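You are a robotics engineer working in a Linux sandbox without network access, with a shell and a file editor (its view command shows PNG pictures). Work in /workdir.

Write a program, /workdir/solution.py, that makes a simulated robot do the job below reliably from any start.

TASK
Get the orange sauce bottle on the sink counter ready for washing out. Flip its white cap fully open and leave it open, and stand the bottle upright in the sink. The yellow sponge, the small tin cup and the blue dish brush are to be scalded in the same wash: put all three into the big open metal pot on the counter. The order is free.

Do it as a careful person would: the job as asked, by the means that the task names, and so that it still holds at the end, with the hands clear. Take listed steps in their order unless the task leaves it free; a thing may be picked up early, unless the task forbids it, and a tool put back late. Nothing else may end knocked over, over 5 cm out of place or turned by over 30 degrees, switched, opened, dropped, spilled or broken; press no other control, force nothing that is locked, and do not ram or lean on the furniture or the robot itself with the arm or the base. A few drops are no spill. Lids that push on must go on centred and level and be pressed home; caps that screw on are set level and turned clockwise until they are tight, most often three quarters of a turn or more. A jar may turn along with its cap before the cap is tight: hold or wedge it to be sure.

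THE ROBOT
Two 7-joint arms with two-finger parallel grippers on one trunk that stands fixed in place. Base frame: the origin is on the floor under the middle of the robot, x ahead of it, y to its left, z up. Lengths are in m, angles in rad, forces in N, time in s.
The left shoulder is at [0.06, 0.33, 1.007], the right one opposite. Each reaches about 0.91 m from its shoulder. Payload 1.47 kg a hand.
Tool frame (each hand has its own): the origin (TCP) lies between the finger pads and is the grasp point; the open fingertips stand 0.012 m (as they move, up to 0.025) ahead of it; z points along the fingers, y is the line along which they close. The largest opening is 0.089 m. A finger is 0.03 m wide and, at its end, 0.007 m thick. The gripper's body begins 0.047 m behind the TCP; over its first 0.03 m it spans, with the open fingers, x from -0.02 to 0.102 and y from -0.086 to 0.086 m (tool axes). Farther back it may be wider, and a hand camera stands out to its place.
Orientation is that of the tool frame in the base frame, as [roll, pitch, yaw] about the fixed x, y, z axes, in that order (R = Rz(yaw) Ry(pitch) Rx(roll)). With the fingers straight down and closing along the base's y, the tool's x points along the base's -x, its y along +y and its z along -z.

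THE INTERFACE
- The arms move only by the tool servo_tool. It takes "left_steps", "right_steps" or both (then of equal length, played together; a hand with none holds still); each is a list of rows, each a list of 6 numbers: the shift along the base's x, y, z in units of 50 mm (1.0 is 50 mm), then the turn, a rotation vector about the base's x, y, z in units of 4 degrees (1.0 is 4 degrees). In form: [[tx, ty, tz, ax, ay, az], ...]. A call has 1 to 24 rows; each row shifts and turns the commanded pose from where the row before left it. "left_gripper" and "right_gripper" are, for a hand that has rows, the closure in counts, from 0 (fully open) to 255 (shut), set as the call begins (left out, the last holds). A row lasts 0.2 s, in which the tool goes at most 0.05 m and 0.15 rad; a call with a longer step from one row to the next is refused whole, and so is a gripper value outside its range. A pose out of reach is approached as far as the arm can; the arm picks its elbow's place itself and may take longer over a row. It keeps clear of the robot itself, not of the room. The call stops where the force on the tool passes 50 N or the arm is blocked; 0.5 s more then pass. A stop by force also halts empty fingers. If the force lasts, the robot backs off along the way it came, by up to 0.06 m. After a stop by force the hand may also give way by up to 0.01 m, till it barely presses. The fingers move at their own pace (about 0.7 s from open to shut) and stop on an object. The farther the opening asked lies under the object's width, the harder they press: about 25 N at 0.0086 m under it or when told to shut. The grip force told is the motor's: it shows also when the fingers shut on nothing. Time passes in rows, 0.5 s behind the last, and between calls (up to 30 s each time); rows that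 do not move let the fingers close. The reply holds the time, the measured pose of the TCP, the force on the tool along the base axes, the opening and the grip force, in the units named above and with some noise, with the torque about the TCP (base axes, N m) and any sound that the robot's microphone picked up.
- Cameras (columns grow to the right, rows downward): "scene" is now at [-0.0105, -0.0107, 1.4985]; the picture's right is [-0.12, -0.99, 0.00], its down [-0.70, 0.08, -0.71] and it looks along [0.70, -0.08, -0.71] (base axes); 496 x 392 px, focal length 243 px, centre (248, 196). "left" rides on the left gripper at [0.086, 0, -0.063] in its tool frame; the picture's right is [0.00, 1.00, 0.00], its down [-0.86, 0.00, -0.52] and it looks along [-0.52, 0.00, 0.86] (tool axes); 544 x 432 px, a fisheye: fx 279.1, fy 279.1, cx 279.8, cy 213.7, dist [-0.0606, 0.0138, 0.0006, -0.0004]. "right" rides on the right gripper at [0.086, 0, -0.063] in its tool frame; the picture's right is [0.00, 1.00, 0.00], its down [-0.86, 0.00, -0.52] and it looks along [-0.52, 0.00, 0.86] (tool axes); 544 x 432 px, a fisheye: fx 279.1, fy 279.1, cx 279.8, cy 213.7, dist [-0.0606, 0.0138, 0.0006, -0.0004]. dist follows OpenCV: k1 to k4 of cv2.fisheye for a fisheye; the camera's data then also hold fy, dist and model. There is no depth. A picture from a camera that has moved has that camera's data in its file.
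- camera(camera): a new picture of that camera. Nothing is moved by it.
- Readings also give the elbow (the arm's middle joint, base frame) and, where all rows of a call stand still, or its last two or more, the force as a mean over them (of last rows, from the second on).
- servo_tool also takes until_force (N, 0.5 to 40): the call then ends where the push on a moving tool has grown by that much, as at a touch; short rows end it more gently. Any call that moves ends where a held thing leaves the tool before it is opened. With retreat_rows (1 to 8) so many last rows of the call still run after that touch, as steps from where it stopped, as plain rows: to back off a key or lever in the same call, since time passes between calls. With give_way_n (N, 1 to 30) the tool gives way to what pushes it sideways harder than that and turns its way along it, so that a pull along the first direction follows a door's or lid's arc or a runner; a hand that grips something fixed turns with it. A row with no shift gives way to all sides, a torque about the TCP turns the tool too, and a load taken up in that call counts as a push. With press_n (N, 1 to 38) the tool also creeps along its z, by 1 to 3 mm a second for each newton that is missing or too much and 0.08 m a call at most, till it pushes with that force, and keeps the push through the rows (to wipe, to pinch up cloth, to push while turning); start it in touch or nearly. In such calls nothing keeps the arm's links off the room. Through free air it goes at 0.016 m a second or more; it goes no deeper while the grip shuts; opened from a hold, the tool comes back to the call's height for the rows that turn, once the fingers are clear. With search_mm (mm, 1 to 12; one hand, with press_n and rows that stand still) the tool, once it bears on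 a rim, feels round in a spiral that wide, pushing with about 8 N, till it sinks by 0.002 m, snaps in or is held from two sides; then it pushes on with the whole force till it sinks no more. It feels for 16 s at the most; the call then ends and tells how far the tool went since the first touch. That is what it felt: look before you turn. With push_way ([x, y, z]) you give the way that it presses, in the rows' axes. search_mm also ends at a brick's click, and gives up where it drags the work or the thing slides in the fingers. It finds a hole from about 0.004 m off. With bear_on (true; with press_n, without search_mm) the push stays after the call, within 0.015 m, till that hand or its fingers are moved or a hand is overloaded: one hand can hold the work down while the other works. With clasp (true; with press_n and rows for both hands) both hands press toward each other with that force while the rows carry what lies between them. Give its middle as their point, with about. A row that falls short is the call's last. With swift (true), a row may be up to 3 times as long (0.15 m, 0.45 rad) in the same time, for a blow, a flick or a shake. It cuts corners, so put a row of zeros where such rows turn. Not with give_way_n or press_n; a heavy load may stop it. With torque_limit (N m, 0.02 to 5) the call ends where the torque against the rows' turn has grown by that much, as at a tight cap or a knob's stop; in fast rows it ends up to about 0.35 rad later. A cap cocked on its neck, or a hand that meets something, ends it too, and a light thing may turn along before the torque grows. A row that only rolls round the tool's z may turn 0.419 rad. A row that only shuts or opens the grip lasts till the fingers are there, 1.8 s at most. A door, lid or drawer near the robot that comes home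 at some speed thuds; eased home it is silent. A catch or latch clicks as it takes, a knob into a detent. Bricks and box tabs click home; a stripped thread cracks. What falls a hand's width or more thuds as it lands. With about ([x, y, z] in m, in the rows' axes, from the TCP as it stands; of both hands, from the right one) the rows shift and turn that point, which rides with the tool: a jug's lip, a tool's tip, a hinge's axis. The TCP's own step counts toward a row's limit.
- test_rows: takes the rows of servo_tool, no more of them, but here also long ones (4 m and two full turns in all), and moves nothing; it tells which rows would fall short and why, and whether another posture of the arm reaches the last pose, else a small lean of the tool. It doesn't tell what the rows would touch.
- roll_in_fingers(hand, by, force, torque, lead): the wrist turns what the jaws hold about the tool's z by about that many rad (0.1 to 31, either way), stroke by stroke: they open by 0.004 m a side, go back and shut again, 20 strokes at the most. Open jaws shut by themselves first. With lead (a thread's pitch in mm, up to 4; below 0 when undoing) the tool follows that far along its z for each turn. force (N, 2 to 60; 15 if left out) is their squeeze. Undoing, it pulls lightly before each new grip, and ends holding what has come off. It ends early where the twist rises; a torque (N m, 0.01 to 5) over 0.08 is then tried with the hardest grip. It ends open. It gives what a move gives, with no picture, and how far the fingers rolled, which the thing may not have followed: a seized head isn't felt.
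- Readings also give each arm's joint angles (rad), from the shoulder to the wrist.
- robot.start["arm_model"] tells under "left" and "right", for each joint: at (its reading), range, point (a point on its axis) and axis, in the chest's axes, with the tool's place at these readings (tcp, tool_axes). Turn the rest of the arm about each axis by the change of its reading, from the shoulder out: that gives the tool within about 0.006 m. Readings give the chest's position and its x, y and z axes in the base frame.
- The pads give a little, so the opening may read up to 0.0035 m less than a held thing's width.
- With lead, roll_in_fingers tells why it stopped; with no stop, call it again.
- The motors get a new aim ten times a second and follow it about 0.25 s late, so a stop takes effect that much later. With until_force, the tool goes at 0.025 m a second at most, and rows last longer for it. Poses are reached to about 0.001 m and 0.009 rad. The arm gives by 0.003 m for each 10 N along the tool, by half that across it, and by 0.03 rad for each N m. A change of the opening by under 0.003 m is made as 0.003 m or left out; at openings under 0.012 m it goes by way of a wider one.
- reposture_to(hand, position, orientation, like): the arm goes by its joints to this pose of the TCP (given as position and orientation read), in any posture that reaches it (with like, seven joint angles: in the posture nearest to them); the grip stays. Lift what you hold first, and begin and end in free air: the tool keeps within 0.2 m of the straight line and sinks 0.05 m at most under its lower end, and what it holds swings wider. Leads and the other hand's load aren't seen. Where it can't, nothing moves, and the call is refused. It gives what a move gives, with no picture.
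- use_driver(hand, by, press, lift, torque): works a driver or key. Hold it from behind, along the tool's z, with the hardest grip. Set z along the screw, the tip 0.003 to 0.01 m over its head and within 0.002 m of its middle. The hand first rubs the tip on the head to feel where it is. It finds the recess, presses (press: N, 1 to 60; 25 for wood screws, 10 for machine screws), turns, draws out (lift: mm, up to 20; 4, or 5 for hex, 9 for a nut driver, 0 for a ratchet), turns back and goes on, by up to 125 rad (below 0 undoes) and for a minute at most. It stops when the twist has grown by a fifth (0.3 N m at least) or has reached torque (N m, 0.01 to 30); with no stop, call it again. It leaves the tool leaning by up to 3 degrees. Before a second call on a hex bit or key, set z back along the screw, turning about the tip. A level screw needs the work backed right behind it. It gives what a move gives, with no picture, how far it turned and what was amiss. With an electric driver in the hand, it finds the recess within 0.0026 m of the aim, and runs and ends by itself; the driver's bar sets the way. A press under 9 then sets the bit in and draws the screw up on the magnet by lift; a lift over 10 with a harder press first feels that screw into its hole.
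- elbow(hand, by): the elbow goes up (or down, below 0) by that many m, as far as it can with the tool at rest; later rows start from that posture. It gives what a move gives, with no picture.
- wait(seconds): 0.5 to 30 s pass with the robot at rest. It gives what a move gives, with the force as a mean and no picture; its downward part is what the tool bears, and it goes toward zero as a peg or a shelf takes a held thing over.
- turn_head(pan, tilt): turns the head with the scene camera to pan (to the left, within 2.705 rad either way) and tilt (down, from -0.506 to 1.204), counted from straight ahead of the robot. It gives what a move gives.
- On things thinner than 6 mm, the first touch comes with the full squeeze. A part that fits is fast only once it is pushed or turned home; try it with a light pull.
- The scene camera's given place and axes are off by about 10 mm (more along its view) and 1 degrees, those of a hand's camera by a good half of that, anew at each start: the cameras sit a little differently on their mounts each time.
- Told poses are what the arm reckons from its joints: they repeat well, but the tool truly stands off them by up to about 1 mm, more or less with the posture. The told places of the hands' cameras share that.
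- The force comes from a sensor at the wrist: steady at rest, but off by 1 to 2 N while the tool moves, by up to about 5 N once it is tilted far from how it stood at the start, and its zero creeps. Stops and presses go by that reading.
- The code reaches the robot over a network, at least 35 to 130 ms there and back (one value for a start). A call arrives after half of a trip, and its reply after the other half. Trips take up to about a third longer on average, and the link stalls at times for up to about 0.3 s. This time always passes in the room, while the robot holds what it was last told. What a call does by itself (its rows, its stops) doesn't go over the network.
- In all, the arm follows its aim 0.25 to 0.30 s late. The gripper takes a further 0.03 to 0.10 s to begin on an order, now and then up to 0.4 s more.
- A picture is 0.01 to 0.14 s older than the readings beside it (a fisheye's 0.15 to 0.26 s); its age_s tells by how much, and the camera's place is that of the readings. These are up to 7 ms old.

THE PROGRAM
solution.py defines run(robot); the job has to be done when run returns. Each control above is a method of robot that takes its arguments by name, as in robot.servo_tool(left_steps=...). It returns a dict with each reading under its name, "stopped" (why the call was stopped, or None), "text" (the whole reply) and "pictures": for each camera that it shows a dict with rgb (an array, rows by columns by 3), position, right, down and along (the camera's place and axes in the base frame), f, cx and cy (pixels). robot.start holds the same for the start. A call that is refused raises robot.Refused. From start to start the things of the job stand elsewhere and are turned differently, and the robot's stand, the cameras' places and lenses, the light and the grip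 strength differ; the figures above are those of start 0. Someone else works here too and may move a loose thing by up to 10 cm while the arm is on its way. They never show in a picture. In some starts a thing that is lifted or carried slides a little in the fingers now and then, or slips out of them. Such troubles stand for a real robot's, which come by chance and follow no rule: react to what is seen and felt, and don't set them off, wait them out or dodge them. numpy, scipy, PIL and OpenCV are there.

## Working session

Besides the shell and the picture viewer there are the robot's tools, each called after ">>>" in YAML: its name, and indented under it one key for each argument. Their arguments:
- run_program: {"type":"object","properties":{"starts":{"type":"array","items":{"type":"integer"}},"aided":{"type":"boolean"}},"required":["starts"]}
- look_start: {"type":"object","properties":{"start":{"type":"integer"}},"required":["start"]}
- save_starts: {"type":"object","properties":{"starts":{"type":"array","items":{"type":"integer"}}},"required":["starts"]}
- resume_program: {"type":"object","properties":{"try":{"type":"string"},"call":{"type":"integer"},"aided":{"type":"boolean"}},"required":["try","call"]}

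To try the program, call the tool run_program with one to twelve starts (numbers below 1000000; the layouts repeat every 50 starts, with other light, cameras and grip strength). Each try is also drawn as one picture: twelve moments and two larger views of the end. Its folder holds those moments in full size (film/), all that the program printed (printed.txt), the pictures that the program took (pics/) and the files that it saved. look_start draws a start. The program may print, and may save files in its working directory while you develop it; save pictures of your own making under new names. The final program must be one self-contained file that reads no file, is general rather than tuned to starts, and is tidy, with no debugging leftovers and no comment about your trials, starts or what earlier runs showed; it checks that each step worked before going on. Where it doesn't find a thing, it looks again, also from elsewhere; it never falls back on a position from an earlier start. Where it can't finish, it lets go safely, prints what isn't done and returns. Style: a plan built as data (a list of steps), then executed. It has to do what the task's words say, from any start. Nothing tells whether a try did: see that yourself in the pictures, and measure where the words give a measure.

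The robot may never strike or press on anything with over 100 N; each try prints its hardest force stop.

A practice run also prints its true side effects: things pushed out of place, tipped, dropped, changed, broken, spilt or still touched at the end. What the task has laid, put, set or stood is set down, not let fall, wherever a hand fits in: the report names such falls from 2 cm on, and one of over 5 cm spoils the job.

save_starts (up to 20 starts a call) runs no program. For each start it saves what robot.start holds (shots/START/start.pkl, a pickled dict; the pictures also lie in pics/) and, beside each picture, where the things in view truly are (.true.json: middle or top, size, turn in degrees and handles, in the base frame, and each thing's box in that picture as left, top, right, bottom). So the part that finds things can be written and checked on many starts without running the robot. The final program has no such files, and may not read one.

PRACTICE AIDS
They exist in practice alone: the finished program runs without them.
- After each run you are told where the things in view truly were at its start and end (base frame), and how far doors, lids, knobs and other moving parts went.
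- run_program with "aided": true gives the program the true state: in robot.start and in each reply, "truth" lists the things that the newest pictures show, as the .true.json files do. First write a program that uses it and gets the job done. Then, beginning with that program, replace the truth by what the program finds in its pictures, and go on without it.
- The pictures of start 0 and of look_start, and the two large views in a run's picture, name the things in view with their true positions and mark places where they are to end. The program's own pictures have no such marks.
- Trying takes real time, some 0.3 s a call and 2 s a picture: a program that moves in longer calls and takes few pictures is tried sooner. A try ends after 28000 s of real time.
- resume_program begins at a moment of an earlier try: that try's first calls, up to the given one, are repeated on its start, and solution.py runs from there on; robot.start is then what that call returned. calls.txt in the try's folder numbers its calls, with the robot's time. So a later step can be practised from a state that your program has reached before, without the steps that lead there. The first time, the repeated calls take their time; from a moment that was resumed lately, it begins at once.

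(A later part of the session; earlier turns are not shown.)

```bash
cd /workdir && ls && wc -l src/*.py && cat src/a_geometry.py src/b_view.py
```

```text
__pycache__
build.sh
c12.py
cal.py
d.py
dv.py
e1.py
e2.py
ed.py
fake.py
geo.py
kin.py
lg.sh
m.py
m2.py
m3.py
m4.py
p.py
pics
runs
sheet.py
shots
solution.py
src
start0
t.py
tmp
v.py
v2.py
x1.py
xlib.py
   64 src/a_geometry.py
  219 src/b_view.py
  226 src/c_find.py
  246 src/d_room.py
  226 src/e_plan.py
   82 src/f_body.py
  381 src/g_job.py
   78 src/z_debug.py
 1522 total
from collections import Counter
from dataclasses import dataclass, replace
from functools import lru_cache, partial
from itertools import islice, product
from typing import Callable

import cv2
import numpy as np
from scipy.optimize import least_squares, minimize
from scipy.spatial.transform import Rotation

UP = np.array([0.0, 0.0, 1.0])


# ---------------------------------------------------------------- geometry

def heading(azimuth):
    """Level unit vector; all angles in this program are in degrees."""
    a = np.radians(azimuth)
    return np.array([np.cos(a), np.sin(a), 0.0])


def azimuth_of(vector):
    return float(np.degrees(np.arctan2(vector[1], vector[0])))


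def wrap(angle):
    return (angle + 180.0) % 360.0 - 180.0


def turn(axis, angle):
    return Rotation.from_rotvec(np.asarray(axis, float) * np.radians(angle)).as_matrix()


def hand_axes(camera_side, lean=0.0, toward=None):
    """Tool axes with the fingers down and the camera on the given side,
    then leaned so that the fingers point toward an azimuth."""
    x = heading(camera_side)
    down = np.column_stack([x, np.cross(-UP, x), -UP])
    return turn(heading((camera_side if toward is None else toward) - 90.0), lean) @ down


def ring(radius, z, count=36):
    a = np.arange(count) * 2 * np.pi / count
    return np.column_stack([radius * np.cos(a), radius * np.sin(a), np.full(count, float(z))])


def block(xs, ys, zs):
    return np.array([(x, y, z) for x in xs for y in ys for z in zs], float)


def placed(points, position, yaw=0.0):
    return points @ turn(UP, yaw).T + position


def climb(score, start, steps):
    """Parameters near start at which score is greatest."""
    best, steps = np.array(start, float), np.array(steps, float)
    for scale in (1.0, 0.4):
        simplex = np.vstack([np.zeros(len(best)), scale * np.eye(len(best))])
        found = minimize(lambda u: -score(best + u * steps), simplex[0], method="Nelder-Mead",
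                         options={"initial_simplex": simplex, "xatol": 0.03, "fatol": 1.0})
        best = best + found.x * steps
    return best


# ---------------------------------------------------------------- pictures

class View:
    """One picture, with the geometry of its camera."""

    def __init__(self, camera, picture, hand=None):
        self.camera, self.hand, self.rgb = camera, hand, np.ascontiguousarray(picture["rgb"])
        self.told_position = np.array(picture["position"], float)
        self.told_axes = np.array([picture[k] for k in ("right", "down", "along")], float)
        self.focal = np.array([picture["f"], picture.get("fy", picture["f"])], float)
        self.centre = np.array([picture["cx"], picture["cy"]], float)
        self.dist = np.array(picture["dist"], float) if picture.get("model") == "fisheye" else None
        self.mount(np.zeros(6))

    def mount(self, error):
        """Correct the camera's place by a shift and a turn in its own axes."""
        self.position = self.told_position + error[:3] @ self.told_axes
        self.axes = Rotation.from_rotvec(error[3:]).as_matrix().T @ self.told_axes
        self.maps = {}
        return self

    def bend(self, angle):
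        k, a2 = self.dist, angle * angle
        return 1 + a2 * (k[0] + a2 * (k[1] + a2 * (k[2] + a2 * k[3])))

    def project(self, points):
        q = (np.asarray(points, float) - self.position) @ self.axes.T
        if self.dist is None:
            return self.centre + self.focal * q[..., :2] / np.maximum(q[..., 2:], 1e-3)
        r = np.linalg.norm(q[..., :2], axis=-1, keepdims=True) + 1e-12
        angle = np.minimum(np.arctan2(r, q[..., 2:]), 1.7)
        return self.centre + self.focal * q[..., :2] / r * angle * self.bend(angle)

    def rays(self, pixels):
        m = (np.asarray(pixels, float) - self.centre) / self.focal
        r = np.linalg.norm(m, axis=-1, keepdims=True) + 1e-12
        angle = np.arctan(r)
        if self.dist is not None:
            for _ in range(10):
                angle = r / self.bend(angle)
        return np.concatenate([m / r * np.sin(angle), np.cos(angle)], axis=-1) @ self.axes

    def on_level(self, pixels, z):
        d = self.rays(pixels)
        return self.position + d * (z - self.position[2]) / d[..., 2:]

    def clear_pixels(self):
        """1 where the picture shows the room, 0 on its border and on the camera's own fingers."""
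        valid = np.zeros(self.rgb.shape[:2], np.uint8)
        valid[2:-2, 2:-2] = 1
        if self.dist is not None:
            rows, cols = np.indices(valid.shape)
            valid[np.hypot(cols - self.centre[0], rows - self.centre[1]) > 1.0 * self.focal[0]] = 0
        if self.hand is not None:
            valid[int(0.88 * len(valid)):] = 0
            position, axes, width = self.hand
            tip = 0.027 - 0.013 * (width / 0.089) ** 2
            for side in (-1, 1):
                inner = side * (width / 2 - 0.002)
                for part in (block((-0.017, 0.017), (inner, inner + side * 0.014), (tip, -0.04)),
                             block((-0.02, 0.02), (inner, inner + side * 0.04), (-0.032, -0.07))):
                    corners = self.project(part @ axes.T + position).astype(np.int32)
                    cv2.fillConvexPoly(valid, cv2.convexHull(corners), 0)
        return valid.astype(np.float32)

    def map(self, kind):
        if kind not in self.maps:
            self.maps[kind] = (self.clear_pixels() if kind == "clear" else
                               edge_field(self.rgb) if kind == "edges" else colour_map(self.rgb, kind))
        return self.maps[kind]

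    def from_above(self, image, points):
        """The image as seen at a grid of points in the room."""
        return sample(image, self.project(points))

    def outline(self, points, count=64):
        """Evenly spaced pixels round a convex body, with their outward normals."""
        hull = cv2.convexHull(self.project(points).astype(np.float32))[:, 0]
        hull = np.vstack([hull, hull[:1]])
        run = np.r_[0, np.cumsum(np.linalg.norm(np.diff(hull, axis=0), axis=1))]
        at = np.arange(count) * run[-1] / count
        pixels = np.column_stack([np.interp(at, run, hull[:, 0]), np.interp(at, run, hull[:, 1])])
        along = np.roll(pixels, -1, 0) - np.roll(pixels, 1, 0)
        along /= np.linalg.norm(along, axis=1, keepdims=True) + 1e-9
        return pixels, np.column_stack([along[:, 1], -along[:, 0]])

    def edges_along(self, pixels, normals):
        field = sample(self.map("edges"), pixels)
        along = field[:, 0] * (normals[:, 0] ** 2 - normals[:, 1] ** 2) + field[:, 1] * 2 * normals.prod(1)
        return along * sample(self.map("clear"), pixels)

    def edge_support(self, points):
        """How well edges in the picture follow the outline of a convex body."""
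        return float(np.mean(self.edges_along(*self.outline(points))))

    def colour_support(self, points, colour):
        """How well a colour ends at the outline of a convex body."""
        pixels, normals = self.outline(points)
        steps = np.array([1.0, 2.0, 4.0])[:, None, None] * normals
        drop = sample(self.map(colour), pixels - steps) - sample(self.map(colour), pixels + steps)
        return float(np.mean(drop * sample(self.map("clear"), pixels)))

    def shows(self, points):
        """Share of the points that lie in the clear part of the picture."""
        return float(np.mean(sample(self.map("clear"), self.project(points))))


def sample(image, pixels):
    pixels = np.asarray(pixels, np.float32)
    if pixels.ndim == 2:
        return sample(image, pixels[None])[0]
    return cv2.remap(image, pixels[..., 0], pixels[..., 1], cv2.INTER_LINEAR)


def edge_field(rgb):
    """Edge direction as a doubled angle, scaled by the edge's strength among its neighbours."""
    image = cv2.GaussianBlur(np.sqrt(rgb.astype(np.float32) + 4), (0, 0), 1.0)
    gx, gy = cv2.Sobel(image, -1, 1, 0) / 8, cv2.Sobel(image, -1, 0, 1) / 8
    strength = np.sqrt((gx * gx + gy * gy).sum(2)) + 1e-6
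    scale = strength * (cv2.GaussianBlur(strength, (0, 0), 5.0) + 0.1 + 0.3 * strength)
    return np.dstack([(gx * gx - gy * gy).sum(2) / scale, 2 * (gx * gy).sum(2) / scale])


def ramp(values, low, high):
    return np.clip((values - low) / (high - low), 0, 1)


COLOURS = {  # hue, half width of the hue, saturation from which it counts
    "yellow": (52, 15, 0.50),
    "orange": (22, 10, 0.66),
    "blue": (222, 18, 0.35),
}


def colour_map(rgb, name):
    image = cv2.GaussianBlur(rgb.astype(np.float32) / 255, (0, 0), 0.8)
    hue, saturation, value = cv2.split(cv2.cvtColor(image, cv2.COLOR_RGB2HSV))
    middle, width, least = COLOURS[name]
    return (ramp(np.abs(wrap(hue - middle)), width + 4, width - 2)
            * ramp(saturation, least - 0.08, least + 0.08) * ramp(value, 0.08, 0.16)).astype(np.float32)


class Grid:
    """A level grid of points; rows run along x and columns along y."""

    def __init__(self, x_range, y_range, step):
        self.step = step
        self.x, self.y = np.meshgrid(np.arange(*x_range, step), np.arange(*y_range, step), indexing="ij")

    def at(self, z):
        return np.dstack([self.x, self.y, np.full_like(self.x, z)])

    def edges(self, view, z):
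        points = self.at(z)
        return edge_field(view.from_above(view.rgb, points)) * self.clear(view, points)[..., None]

    @staticmethod
    def clear(view, points):
        return cv2.erode(view.from_above(view.map("clear"), points), np.ones((5, 5), np.uint8))

    def match(self, field, points, normals):
        """Mean edge support for a level curve, for each place of its origin on the grid."""
        cells = np.round(points[:, :2] / self.step).astype(int)
        reach = np.abs(cells).max(0)
        kernels = np.zeros((2, *(2 * reach + 1)), np.float32)
        where = tuple((cells + reach).T)
        np.add.at(kernels[0], where, normals[:, 1] ** 2 - normals[:, 0] ** 2)
        np.add.at(kernels[1], where, 2 * normals[:, 0] * normals[:, 1])
        return sum(cv2.filter2D(field[..., k], -1, kernels[k], borderType=cv2.BORDER_CONSTANT)
                   for k in (0, 1)) / len(points)

    def peaks(self, score, count):
        top = np.flatnonzero(score >= cv2.dilate(score, np.ones((9, 9), np.uint8)))
        top = top[np.argsort(-score.ravel()[top])[:count]]
        return np.column_stack([self.x.ravel()[top], self.y.ravel()[top]])


def calibrate(views, level):
    """The counter's height and each camera's mounting error, found by making
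    the pattern of the counter top agree in all views."""
    grid = Grid((0.3, 1.05), (-0.7, 0.7), 0.0012)
    points = grid.at(level)
    features = []
    for view in views:
        grey = cv2.cvtColor(view.from_above(view.rgb, points), cv2.COLOR_RGB2GRAY)
        mask = (grid.clear(view, points) > 0.5).astype(np.uint8)
        keys, codes = cv2.SIFT_create(3000, contrastThreshold=0.02).detectAndCompute(
            cv2.createCLAHE(3.0, (6, 6)).apply(grey), mask)
        spots = sample(points.astype(np.float32), [key.pt for key in keys]).astype(float)
        features.append((spots, view.project(spots), codes))
    pairs = []
    for i, (spots, pixels, codes) in enumerate(features):
        for j, (other_spots, other_pixels, other_codes) in enumerate(features[:i]):
            near = np.linalg.norm(spots[:, None, :2] - other_spots[None, :, :2], axis=2) < 0.04
            matches = cv2.BFMatcher().knnMatch(codes, other_codes, 2, mask=near.astype(np.uint8))
            good = np.array([(m[0].queryIdx, m[0].trainIdx) for m in matches
                             if len(m) == 2 and m[0].distance < 0.65 * m[1].distance])
            if len(good) >= 10:
                pairs.append((views[i], pixels[good[:, 0]], views[j], other_pixels[good[:, 1]]))
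    cameras = sorted({view.camera for view in views})
    spread = np.r_[0.003, np.tile([0.006] * 3 + [0.012] * 3, len(cameras))]

    def apply(x):
        errors = {camera: x[1 + 6 * k:7 + 6 * k] for k, camera in enumerate(cameras)}
        for view in views:
            view.mount(errors[view.camera])
        return level + x[0], errors

    def misfit(x):
        z = apply(x)[0]
        return np.concatenate([(a.on_level(p, z) - b.on_level(q, z))[:, :2].ravel() / 0.001
                               for a, p, b, q in pairs] + [x / spread])

    x = np.zeros(len(spread))
    for scale in (4.0, 1.0, 0.7):
        x = least_squares(misfit, x, loss="cauchy", f_scale=scale, x_scale=0.01).x
    return apply(x)
```

```bash
cd /workdir && cat src/c_find.py src/d_room.py
```

```text
# ---------------------------------------------------------------- the things

BASIN = np.array([0.148, 0.198])                            # half sizes of the sink's opening
BASIN_DEPTH = 0.127
DRAIN = np.array([0.047, 0.004, -BASIN_DEPTH])
FRONT, BACK, RIGHT, LEFT = -0.259, 0.239, -0.289, 0.872     # counter edges, from the sink's middle
TOWEL = 0.56                                                # where the tea towel begins, on the left
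POT_RADIUS, POT_HEIGHT, POT_FLOOR = 0.120, 0.182, 0.004
HANDLE = np.array([0.136, 0.031, 0.160])                    # end of a handle's bar, in the pot's axes
CAP_RADIUS, CAP, LID = 0.0202, (0.180, 0.1932), (0.1951, 0.2024)    # with their least and greatest heights
HINGE = np.array([-0.0201, 0.0, 0.1962])                    # the thumb tab points along +x
LID_STOP = 150.0


def oval(half_x, half_y, z, power=2.7):
    unit = ring(1.0, 0.0, 32)[:, :2]
    unit /= (np.abs(unit) ** power).sum(1, keepdims=True) ** (1 / power)
    return np.column_stack([unit * (half_x, half_y), np.full(len(unit), z)])


def knob(x, z, radius):
    return np.vstack([ring(radius, z, 16), ring(0.6 * radius, z + 0.006, 8),
                      ring(0.6 * radius, z - 0.006, 8)]) + (x, 0, 0)


def lid(angle):
    """Lid and thumb tab, opened by an angle."""
    swing = turn((0, -1, 0), angle)
    return [(part - HINGE) @ swing.T + HINGE for part in (
        np.vstack([ring(CAP_RADIUS, z) for z in LID]), block((0.018, 0.0245), (-0.007, 0.007), (LID[0], 0.198)))]


@dataclass
class Shape:
    parts: list             # convex pieces, standing on z = 0
    colour: str             # None for bare metal
    level: float            # height at which it is searched for
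    size: float             # radius over which its colour is gathered
    turns: tuple            # first guesses of its turn, from the long axis of its colour
    posts: list             # x, y, radius and height of upright cylinders that cover it
    sure: float             # support from which it counts as found


SHAPES = {
    "sponge": Shape([block((-0.044, 0.044), (-0.030, 0.030), (0.0, 0.026))], "yellow", 0.015, 0.06, (0, 60, 120),
                    [(x, 0, 0.038, 0.03) for x in (-0.018, 0.018)], 0.30),
    "cup": Shape([np.vstack([ring(0.0398, 0), ring(0.0385, 0.047), ring(0.0357, 0.0535), ring(0.029, 0.0562)])],
                 None, 0.03, 0.04, (0,), [(0, 0, 0.04, 0.057)], 0.42),
    "brush": Shape([np.vstack([knob(-0.111, 0.006, 0.0114), knob(-0.027, 0.018, 0.011)]),
                    np.vstack([knob(-0.027, 0.018, 0.011), knob(0.032, 0.031, 0.0085)]),
                    np.vstack([knob(0.032, 0.031, 0.0085), knob(0.084, 0.031, 0.008)]),
                    knob(0.099, 0.030, 0.021)], "blue", 0.02, 0.25, (0, 180),
                   [(x, 0, 0.014, 0.04) for x in np.arange(-0.11, 0.08, 0.02)] + [(0.099, 0, 0.027, 0.04)], 0.30),
    "bottle": Shape([np.vstack([oval(0.0255, 0.0403, 0.004), oval(0.0253, 0.0402, 0.119), oval(0.0242, 0.0384, 0.135),
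                                oval(0.0194, 0.022, 0.164, 2.2), ring(0.015, 0.175)]),
                     np.vstack([ring(CAP_RADIUS, z) for z in CAP])], "orange", 0.145, 0.04,
                    (0, 45, 90, 135), [(0, y, 0.028, 0.16) for y in (-0.015, 0.015)] + [(0, 0, 0.026, 0.207)], 0.30),
}


@dataclass
class Thing:
    name: str
    position: np.ndarray    # middle of its underside
    yaw: float
    lid_angle: float = 0.0

    def parts(self):
        return [placed(part, self.position, self.yaw) for part in SHAPES[self.name].parts]

    def points(self):
        bristles = [ring(0.024, 0.002, 12) + (0.099, 0, 0)] if self.name == "brush" else []
        return np.vstack(self.parts() + [placed(part, self.position, self.yaw) for part in bristles])

    def frame(self):
        return Pose(self.position, turn(UP, self.yaw))

    def posts(self):
        posts = np.array(SHAPES[self.name].posts + [(0, 0, 0.062, 0.235)] * (self.lid_angle > 0))
        feet = placed(posts[:, :3] * (1, 1, 0), self.position, self.yaw)
        return np.column_stack([feet[:, :2], posts[:, 2], feet[:, 2] + posts[:, 3]])

    def support(self, views):
        """How well the pictures show the thing in this place: about 0.5 if they do, 0 if not."""
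        colour, parts = SHAPES[self.name].colour, self.parts()
        if self.name == "bottle":
            cap = np.vstack([parts[1], placed(lid(0)[0], self.position)]) if self.lid_angle == 0 else parts[1]
            scores = [(v.colour_support(parts[0], colour) + v.edge_support(parts[0]) + v.edge_support(cap)) / 3
                      for v in views]
        elif colour:
            scores = [np.mean([v.colour_support(part, colour) for part in parts]) for v in views]
        else:
            scores = [v.edge_support(parts[0]) for v in views]
        return float(np.mean(scores))

    def fitted(self, views, step=0.003):
        """The same thing, shifted and turned to where the pictures show it best."""
        def moved(q):
            return replace(self, position=np.r_[q[:2], self.position[2]], yaw=wrap(q[2]) if len(q) > 2 else 0.0)
        count = 2 if self.name == "cup" else 3
        return moved(climb(lambda q: moved(q).support(views),
                           np.r_[self.position[:2], self.yaw][:count], (step, step, 1000 * step)[:count]))

    def certainty(self, views):
        """Support, counted over the part of the thing that the pictures can show."""
        return self.support(views) / max(0.5, np.mean([view.shows(self.points()) for view in views]))


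def find_sink(views, level):
    """The middle of the sink's opening, from its outline and the edges of the counter."""
    grid = Grid((0.25, 1.15), (-0.8, 0.8), 0.002)
    circle = ring(1.0, 0.0, 500)[:, :2]
    unit = circle / (circle ** 4).sum(1, keepdims=True) ** 0.25
    normals = unit ** 3 / BASIN
    points, normals = [unit * BASIN], [normals / np.linalg.norm(normals, axis=1, keepdims=True)]
    for start, end, normal in (((FRONT, RIGHT), (FRONT, 0.4), (1, 0)), ((BACK, RIGHT), (BACK, 0.4), (1, 0)),
                               ((FRONT, RIGHT), (BACK, RIGHT), (0, 1))):
        points.append(np.linspace(start, end, 120))
        normals.append(np.tile(normal, (120, 1)))
    score = grid.match(sum(grid.edges(view, level) for view in views), np.vstack(points), np.vstack(normals))
    return np.r_[grid.peaks(score, 1)[0], level] if score.max() > 0.25 * len(views) else None


def find_pot(views, grid, level):
    """The middle of the pot's underside, from its bright rim."""
    rim = ring(POT_RADIUS, POT_HEIGHT, 300)
    score = grid.match(sum(grid.edges(view, level + POT_HEIGHT) for view in views), rim, rim / POT_RADIUS)
    borders = [ring(POT_RADIUS + half, POT_HEIGHT, 60) for half in (-0.002, 0.002)]

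    def support(xy):
        return np.mean([view.edge_support(border + (*xy, level)) for view in views for border in borders])

    best = climb(support, grid.peaks(score, 1)[0], (0.002, 0.002))
    return np.r_[best, level] if support(best) > 0.2 else None


def find_handles(pot, views):
    """The azimuth of the pot's handles."""
    bar = np.vstack([ring(0.0035, 0, 8)[:, [0, 2, 1]] + HANDLE * (1, end, 1) for end in (-1, 1)])
    return max(range(0, 180, 2), key=lambda azimuth: sum(
        view.edge_support(placed(bar, pot, azimuth + half)) for view in views for half in (0, 180)))


def pot_has_left(pot, view):
    """Whether the view would show the pot's rim, and doesn't."""
    rim = ring(POT_RADIUS, POT_HEIGHT, 60)

    def support(xy):
        return max(view.edge_support(ring(POT_RADIUS + half, POT_HEIGHT, 60) + (*xy, pot[2])) for half in (-0.002, 0.002))

    share = view.shows(rim + pot)
    best = climb(support, pot[:2], (0.002, 0.002))
    return share > 0.4 and (support(best) < 0.25 * share or np.linalg.norm(best - pot[:2]) > 0.01)


def first_guesses(name, views, grid, level):
    """Places and turns where the thing may stand on a level surface."""
    shape = SHAPES[name]
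    if shape.colour is None:
        score = sum(grid.match(sum(grid.edges(view, level + z) for view in views), ring(r, 0, 120), ring(1, 0, 120))
                    for z, r in ((0.003, 0.0395), (0.05, 0.038)))
        return [(xy, 0.0) for xy in grid.peaks(score, 15)]
    points = grid.at(level + shape.level)
    clear = np.array([grid.clear(view, points) for view in views])
    share = (clear * [view.from_above(view.map(shape.colour), points) for view in views]).sum(0) / (clear.sum(0) + 0.3)
    smooth = cv2.GaussianBlur(share, (0, 0), 5)
    guesses = []
    for peak in grid.peaks(smooth * (smooth > 0.1) - (smooth <= 0.1), 6):
        weights = share ** 2 * (np.hypot(grid.x - peak[0], grid.y - peak[1]) < shape.size)
        if weights.sum() > 30:
            spots, weights = points[..., :2].reshape(-1, 2), weights.ravel()
            middle = np.average(spots, 0, weights)
            axis = azimuth_of(np.linalg.eigh(np.cov(spots.T, aweights=weights))[1][:, 1])
            if all(np.linalg.norm(middle - other) > 0.015 for other, _ in guesses):
                guesses += [(middle, axis + angle) for angle in shape.turns]
    return guesses


def tab_support(bottle, views):
    """How much better the shut cap's outline fits with a thumb tab on the side of bottle.yaw than without."""
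    disc, tab = (placed(part, bottle.position, bottle.yaw) for part in lid(0))
    cap = np.vstack([disc, bottle.parts()[1]])
    total = 0.0
    for view in views:
        for part, other, sign, count in ((tab, cap, 1, 32), (cap, tab, -1, 128)):
            pixels, normals = view.outline(part, count)
            hull = cv2.convexHull(view.project(other).astype(np.float32))
            depth = np.array([cv2.pointPolygonTest(hull, tuple(pixel), True) for pixel in pixels.tolist()])
            total += sign * view.edges_along(pixels, normals)[sign * depth < -1.5].sum()
    return total / len(views)


def cap_as_seen(bottle, views):
    """The bottle with its thumb tab on the side and its lid at the angle that the views show."""
    def support(part, place, yaw=0.0):
        off_level = max(0.0, abs(place[2] - bottle.position[2]) - 0.002)
        return np.mean([view.edge_support(placed(part, place, yaw)) for view in views]) - 200 * off_level

    def best_fit(part):
        place = climb(lambda q: support(part, q), bottle.position, (0.001,) * 3)
        return support(part, place), place

    base = SHAPES["bottle"].parts[1]
    (shut, shut_place), (bare, place) = best_fit(np.vstack([base, lid(0)[0]])), best_fit(base)
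    if shut > bare:
        place, angle = shut_place, 0.0
        half = max((0, 180), key=lambda half: tab_support(Thing("bottle", place, bottle.yaw + half), views))
    else:
        half, _, angle = max(product((0, 180), range(-6, 7, 3), range(21, 166, 3)),
                             key=lambda q: support(lid(q[2])[0], place, bottle.yaw + q[0] + q[1]))
    return Thing("bottle", np.r_[place[:2], bottle.position[2]], wrap(bottle.yaw + half), float(angle))


def seen_in_pot(name, pot, view):
    """Whether a view from above the pot shows the thing inside it."""
    shape, span = SHAPES[name], np.array([-POT_RADIUS, POT_RADIUS])
    grid = Grid(pot[0] + span, pot[1] + span, 0.002)
    if shape.colour is None:
        things = [Thing(name, np.r_[xy, pot[2] + POT_FLOOR], 0.0).fitted([view], 0.005)
                  for xy, _ in first_guesses(name, [view], grid, pot[2])]
        return any(thing.certainty([view]) > 0.58 for thing in things
                   if np.linalg.norm((thing.position - pot)[:2]) < POT_RADIUS - 0.045)
    inside = np.hypot(grid.x - pot[0], grid.y - pot[1]) < POT_RADIUS
    return (view.from_above(view.map(shape.colour), grid.at(pot[2] + 0.03)) * inside).sum() * grid.step ** 2 > 0.001


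# ---------------------------------------------------------------- the arms as bodies

SHOULDERS = {"left": np.array([0.06, 0.33, 1.007]), "right": np.array([0.06, -0.33, 1.007])}
UPPER_ARM, FOREARM, REACH = 0.298, 0.351, 0.640
OPEN = 0.0888
CAMERA = np.array([0.086, 0.0, -0.063])


@dataclass
class Pose:
    position: np.ndarray
    axes: np.ndarray

    def shifted(self, shift):
        return Pose(self.position + shift, self.axes)

    def backed(self, distance):
        return self.shifted(-distance * self.axes[:, 2])

    def distance(self, other):
        """Distance that counts a turn of a radian as 0.1 m."""
        return (np.linalg.norm(self.position - other.position)
                + 0.1 * Rotation.from_matrix(self.axes @ other.axes.T).magnitude())

    def to_room(self, points):
        return points @ self.axes.T + self.position

    def to_tool(self, points):
        return (points - self.position) @ self.axes

    def lean(self):
        """The turn that leans fingers pointing straight down into this pose."""
        axis = np.cross(-UP, self.axes[:, 2])
        size = np.linalg.norm(axis)
        return axis / (size + 1e-12) * np.arctan2(size, -self.axes[2, 2])

    def camera_side(self):
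        return azimuth_of(Rotation.from_rotvec(self.lean()).inv().apply(self.axes[:, 0].copy()))


PARK = {"left": Pose(np.array([0.36, 0.40, 1.15]), hand_axes(0, 31)),
        "right": Pose(np.array([0.32, -0.40, 1.17]), hand_axes(0, 31))}
OTHER = {"left": "right", "right": "left"}


def from_parked(hand, points):
    """Distance from the hand in its parked pose."""
    x, y, z = PARK[hand].to_tool(points).T
    return np.sqrt(x * x + y * y + (z - np.clip(z, -0.27, -0.06)) ** 2) - 0.13


def outward(hand, position):
    return azimuth_of(position - SHOULDERS[hand])


def wrist_turn(hand, pose):
    """The camera's side, counted from the side away from the shoulder. The wrist can't pass 180."""
    return wrap(pose.camera_side() - outward(hand, pose.backed(0.2).position))


def between(hand, start, end, share):
    """A pose on the way from start to end, turning the way that the wrist can."""
    sweep = wrap(end.camera_side() - start.camera_side())
    sweep += 360 * round((wrist_turn(hand, end) - wrist_turn(hand, start) - sweep) / 360)
    lean = Rotation.from_rotvec(start.lean() + share * (end.lean() - start.lean())).as_matrix()
    return Pose(start.position + share * (end.position - start.position),
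                lean @ hand_axes(start.camera_side() + share * sweep))


def steps_along(hand, poses, step, spin):
    """Poses no farther apart than step and spin, from after the first of the poses to the last."""
    steps = []
    for start, end in zip(poses, poses[1:]):
        angle = (np.degrees(np.linalg.norm(end.lean() - start.lean()))
                 + 2 * np.degrees(Rotation.from_matrix(hand_axes(between(hand, start, end, 0.5).camera_side())
                                                       @ hand_axes(start.camera_side()).T).magnitude()))
        count = int(max(np.linalg.norm(end.position - start.position) / step, angle / spin)) + 1
        steps += [between(hand, start, end, (k + 1) / count) for k in range(count)]
    return steps


def wrist_of(hand, pose):
    """The wrist's middle and the forearm's direction, with the elbow up."""
    fingers, flange = pose.axes[:, 2], pose.backed(0.247).position
    inward = Rotation.from_rotvec(pose.lean()).apply(-heading(outward(hand, flange)))
    wrist = flange + 0.076 * inward
    span = wrist - SHOULDERS[hand]
    length = np.clip(np.linalg.norm(span), 0.1, UPPER_ARM + FOREARM - 1e-4)
    drop = np.arccos((FOREARM ** 2 + length ** 2 - UPPER_ARM ** 2) / (2 * FOREARM * length)) + 0.22
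    slope = np.arcsin(np.clip(span[2] / length, -1, 1)) - drop
    forearm = np.cos(slope) * heading(azimuth_of(span)) + np.sin(slope) * UP
    across = -forearm + (forearm @ fingers) * fingers
    if across @ inward > 0.4:
        wrist = flange + 0.076 * across / np.linalg.norm(across)
    return wrist, forearm


def spare_reach(hand, pose):
    return REACH - np.linalg.norm(wrist_of(hand, pose)[0] - SHOULDERS[hand])


def within_reach(hand, pose, spare=0.005):
    """The pose, leaned away from the shoulder as far as the arm needs to reach it."""
    axis = heading(outward(hand, pose.position) - 90)
    for angle in range(0, 60, 3):
        leaned = Pose(pose.position, turn(axis, angle) @ pose.axes)
        if spare_reach(hand, leaned) > spare:
            break
    return leaned


def fingertip(width):
    """How far the fingertips stand ahead of the TCP."""
    return 0.025 - 0.013 * (width / OPEN) ** 2


@lru_cache(maxsize=None)
def hand_balls(width):
    """Middles and radii of balls that cover the hand, in tool axes; the first eight are the fingertips."""
    half, tip, links = width / 2, fingertip(width), 0.052 + 0.034 * width / OPEN
    points = [block((-0.015, 0.015), (-half - 0.007, -half, half, half + 0.007), (tip,)),
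              block((-0.015, 0.015), (-half - 0.014, half + 0.014), (tip - 0.03,)),
              block((-0.019, 0.019), (-half - 0.03, half + 0.03), (tip - 0.055,)),
              block((-0.02, 0.02), (-links, links), (-0.06, -0.08)),
              block((-0.03, 0.03), (-0.054, -0.02, 0.02, 0.054), (-0.05, -0.085, -0.12)),
              block((-0.038, 0.038), (-0.03, 0.0, 0.03), (-0.15,)),
              block((0.0,), (-0.054, 0.054), (-0.15,)),
              block((0.055, 0.08, 0.11), (-0.016, 0.016), (-0.06, -0.10)),
              block((-0.06,), (-0.02, 0.02), (-0.083, -0.122))]
    points = np.vstack(points)
    return (np.vstack([points, block((0,), (0,), (-0.165, -0.21, -0.255))]),
            np.r_[np.zeros(len(points)), 0.05, 0.045, 0.045])


def arm_balls(hand, pose, width):
    points, radii = hand_balls(round(width, 3))
    wrist, forearm = wrist_of(hand, pose)
    back = np.array([0.0, 0.05, 0.10, 0.16, 0.22, 0.29])
    return (np.vstack([pose.to_room(points), wrist - np.outer(back, forearm)]),
            np.r_[radii, 0.055, 0.06, 0.06, 0.055, 0.05, 0.05])


# ---------------------------------------------------------------- the room

class Room:
    """What is known of the counter and the things on it."""

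    def __init__(self, sink):
        self.sink, self.level = sink, sink[2]
        self.pot, self.handles, self.things = None, 0.0, {}

    def grid(self, level):
        if level < self.level - 0.05:
            return Grid(self.sink[0] + BASIN[0] * np.array([-1, 1]), self.sink[1] + BASIN[1] * np.array([-1, 1]), 0.002)
        return Grid(self.sink[0] + np.array([FRONT, BACK]), self.sink[1] + np.array([RIGHT, LEFT]), 0.002)

    def inside_basin(self, points):
        """How far level points lie inside the sink's opening."""
        corner = np.abs(points[..., :2] - self.sink[:2]) - (BASIN - 0.09)
        return 0.09 - np.linalg.norm(np.maximum(corner, 0), axis=-1) - np.minimum(corner.max(-1), 0)

    def on_counter(self, points):
        """How far level points lie inside the edges of the counter top."""
        x, y = (points[..., :2] - self.sink[:2]).T
        return np.minimum.reduce([x - FRONT, BACK - x, y - RIGHT, LEFT - y, -self.inside_basin(points)])

    def in_pot(self, thing):
        return np.linalg.norm((thing.position - self.pot)[:2]) < POT_RADIUS

    def above_surfaces(self, points):
        """Distance from the counter top and from the sink."""
        x, _, z = (points - self.sink).T
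        basin = np.minimum(self.inside_basin(points) - 0.01 + 0.15 * np.minimum(z, 0), z + BASIN_DEPTH)
        return np.maximum.reduce([z, FRONT - x, basin])

    def from_walls(self, points):
        x, y, z = (points - self.sink).T
        tap = np.maximum.reduce([-x, y + 0.08, 0.17 - z])
        return np.minimum.reduce([np.maximum(y - RIGHT, FRONT - 0.1 - x), BACK - 0.02 - x, tap])

    def from_pot(self, points, inside=False):
        radius, z = np.linalg.norm((points - self.pot)[..., :2], axis=-1), points[..., 2] - self.pot[2]
        if inside:
            return np.maximum(POT_RADIUS - 0.003 - radius, z - POT_HEIGHT)
        out, aside, _ = np.abs((points - self.pot) @ turn(UP, self.handles)).T
        handles = np.maximum.reduce([out - HANDLE[0], aside - HANDLE[1] - 0.005, np.abs(z - HANDLE[2])]) - 0.006
        return np.minimum(np.maximum(radius - POT_RADIUS - 0.003, z - POT_HEIGHT), handles)

    def from_things(self, points, without=()):
        posts = [thing.posts() for name, thing in self.things.items() if name not in without]
        if not posts:
            return np.ones(len(points))
        posts = np.vstack(posts)
        aside = np.linalg.norm(points[:, None, :2] - posts[:, :2], axis=2) - posts[:, 2]
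        return np.maximum(aside, points[:, 2:] - posts[:, 3]).min(1)

    def free_space(self, points, without=(), inside_pot=False):
        """Distance from all that stands up from the counter."""
        return np.minimum.reduce([self.from_walls(points), self.from_pot(points, inside_pot),
                                  self.from_things(points, without)])

    def clearance(self, hand, pose, width, load=None, without=(), inside_pot=False):
        """The least gap between the arm, with its load in tool axes, and anything else."""
        points, radii = arm_balls(hand, pose, width)
        gaps = [self.free_space(points, without, inside_pot) - radii, (self.above_surfaces(points) - radii)[12:],
                from_parked(OTHER[hand], points) - radii]
        if load is not None:
            gaps.append(self.free_space(pose.to_room(load), without, inside_pot))
        return float(np.concatenate(gaps).min())

    def views_of(self, thing, views):
        """The views in which nothing known hides the thing."""
        target = thing.position + SHAPES[thing.name].level * UP
        shares = np.linspace(0.03, 1, 60)[:, None]

        def hidden(view):
            line = target + shares * (view.position - target)
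            near_pot = np.linalg.norm((line - self.pot)[:, :2], axis=1) - POT_RADIUS
            wall = -near_pot if self.in_pot(thing) else near_pot
            return (np.maximum(wall, line[:, 2] - self.pot[2] - POT_HEIGHT).min() < 0.005
                    or self.from_things(line, [thing.name]).min() < 0.0 or self.above_surfaces(line).min() < 0.0)

        return [view for view in views if view.shows(thing.points()) > 0.4 and not hidden(view)]

    def could_stand(self, thing):
        on_drain = thing.name == "cup" and np.linalg.norm(thing.position - self.sink - DRAIN) < 0.03
        return (abs(self.above_surfaces(thing.position[None])[0]) < 0.001 and not on_drain and not self.in_pot(thing)
                and self.from_things(thing.position[None] + 0.01 * UP, [thing.name])[0] > 0)

    def find(self, name, views):
        """The thing as the views show it, on the counter or else in the sink; None if they don't."""
        for level in (self.level, self.level - BASIN_DEPTH):
            found = []
            for xy, yaw in first_guesses(name, views, self.grid(level), level):
                thing = Thing(name, np.r_[xy, level], yaw)
                showing = self.views_of(thing, views)
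                if len(showing) >= 2 and self.could_stand(thing):
                    thing = thing.fitted(showing, 0.005)
                    showing = self.views_of(thing, views)
                    if len(showing) >= 2 and self.could_stand(thing) and thing.certainty(showing) > SHAPES[name].sure:
                        found.append(((thing.certainty(showing) - 0.2) * np.sqrt(len(showing)), thing))
            if found:
                return max(found, key=lambda entry: entry[0])[1]
        return None
```

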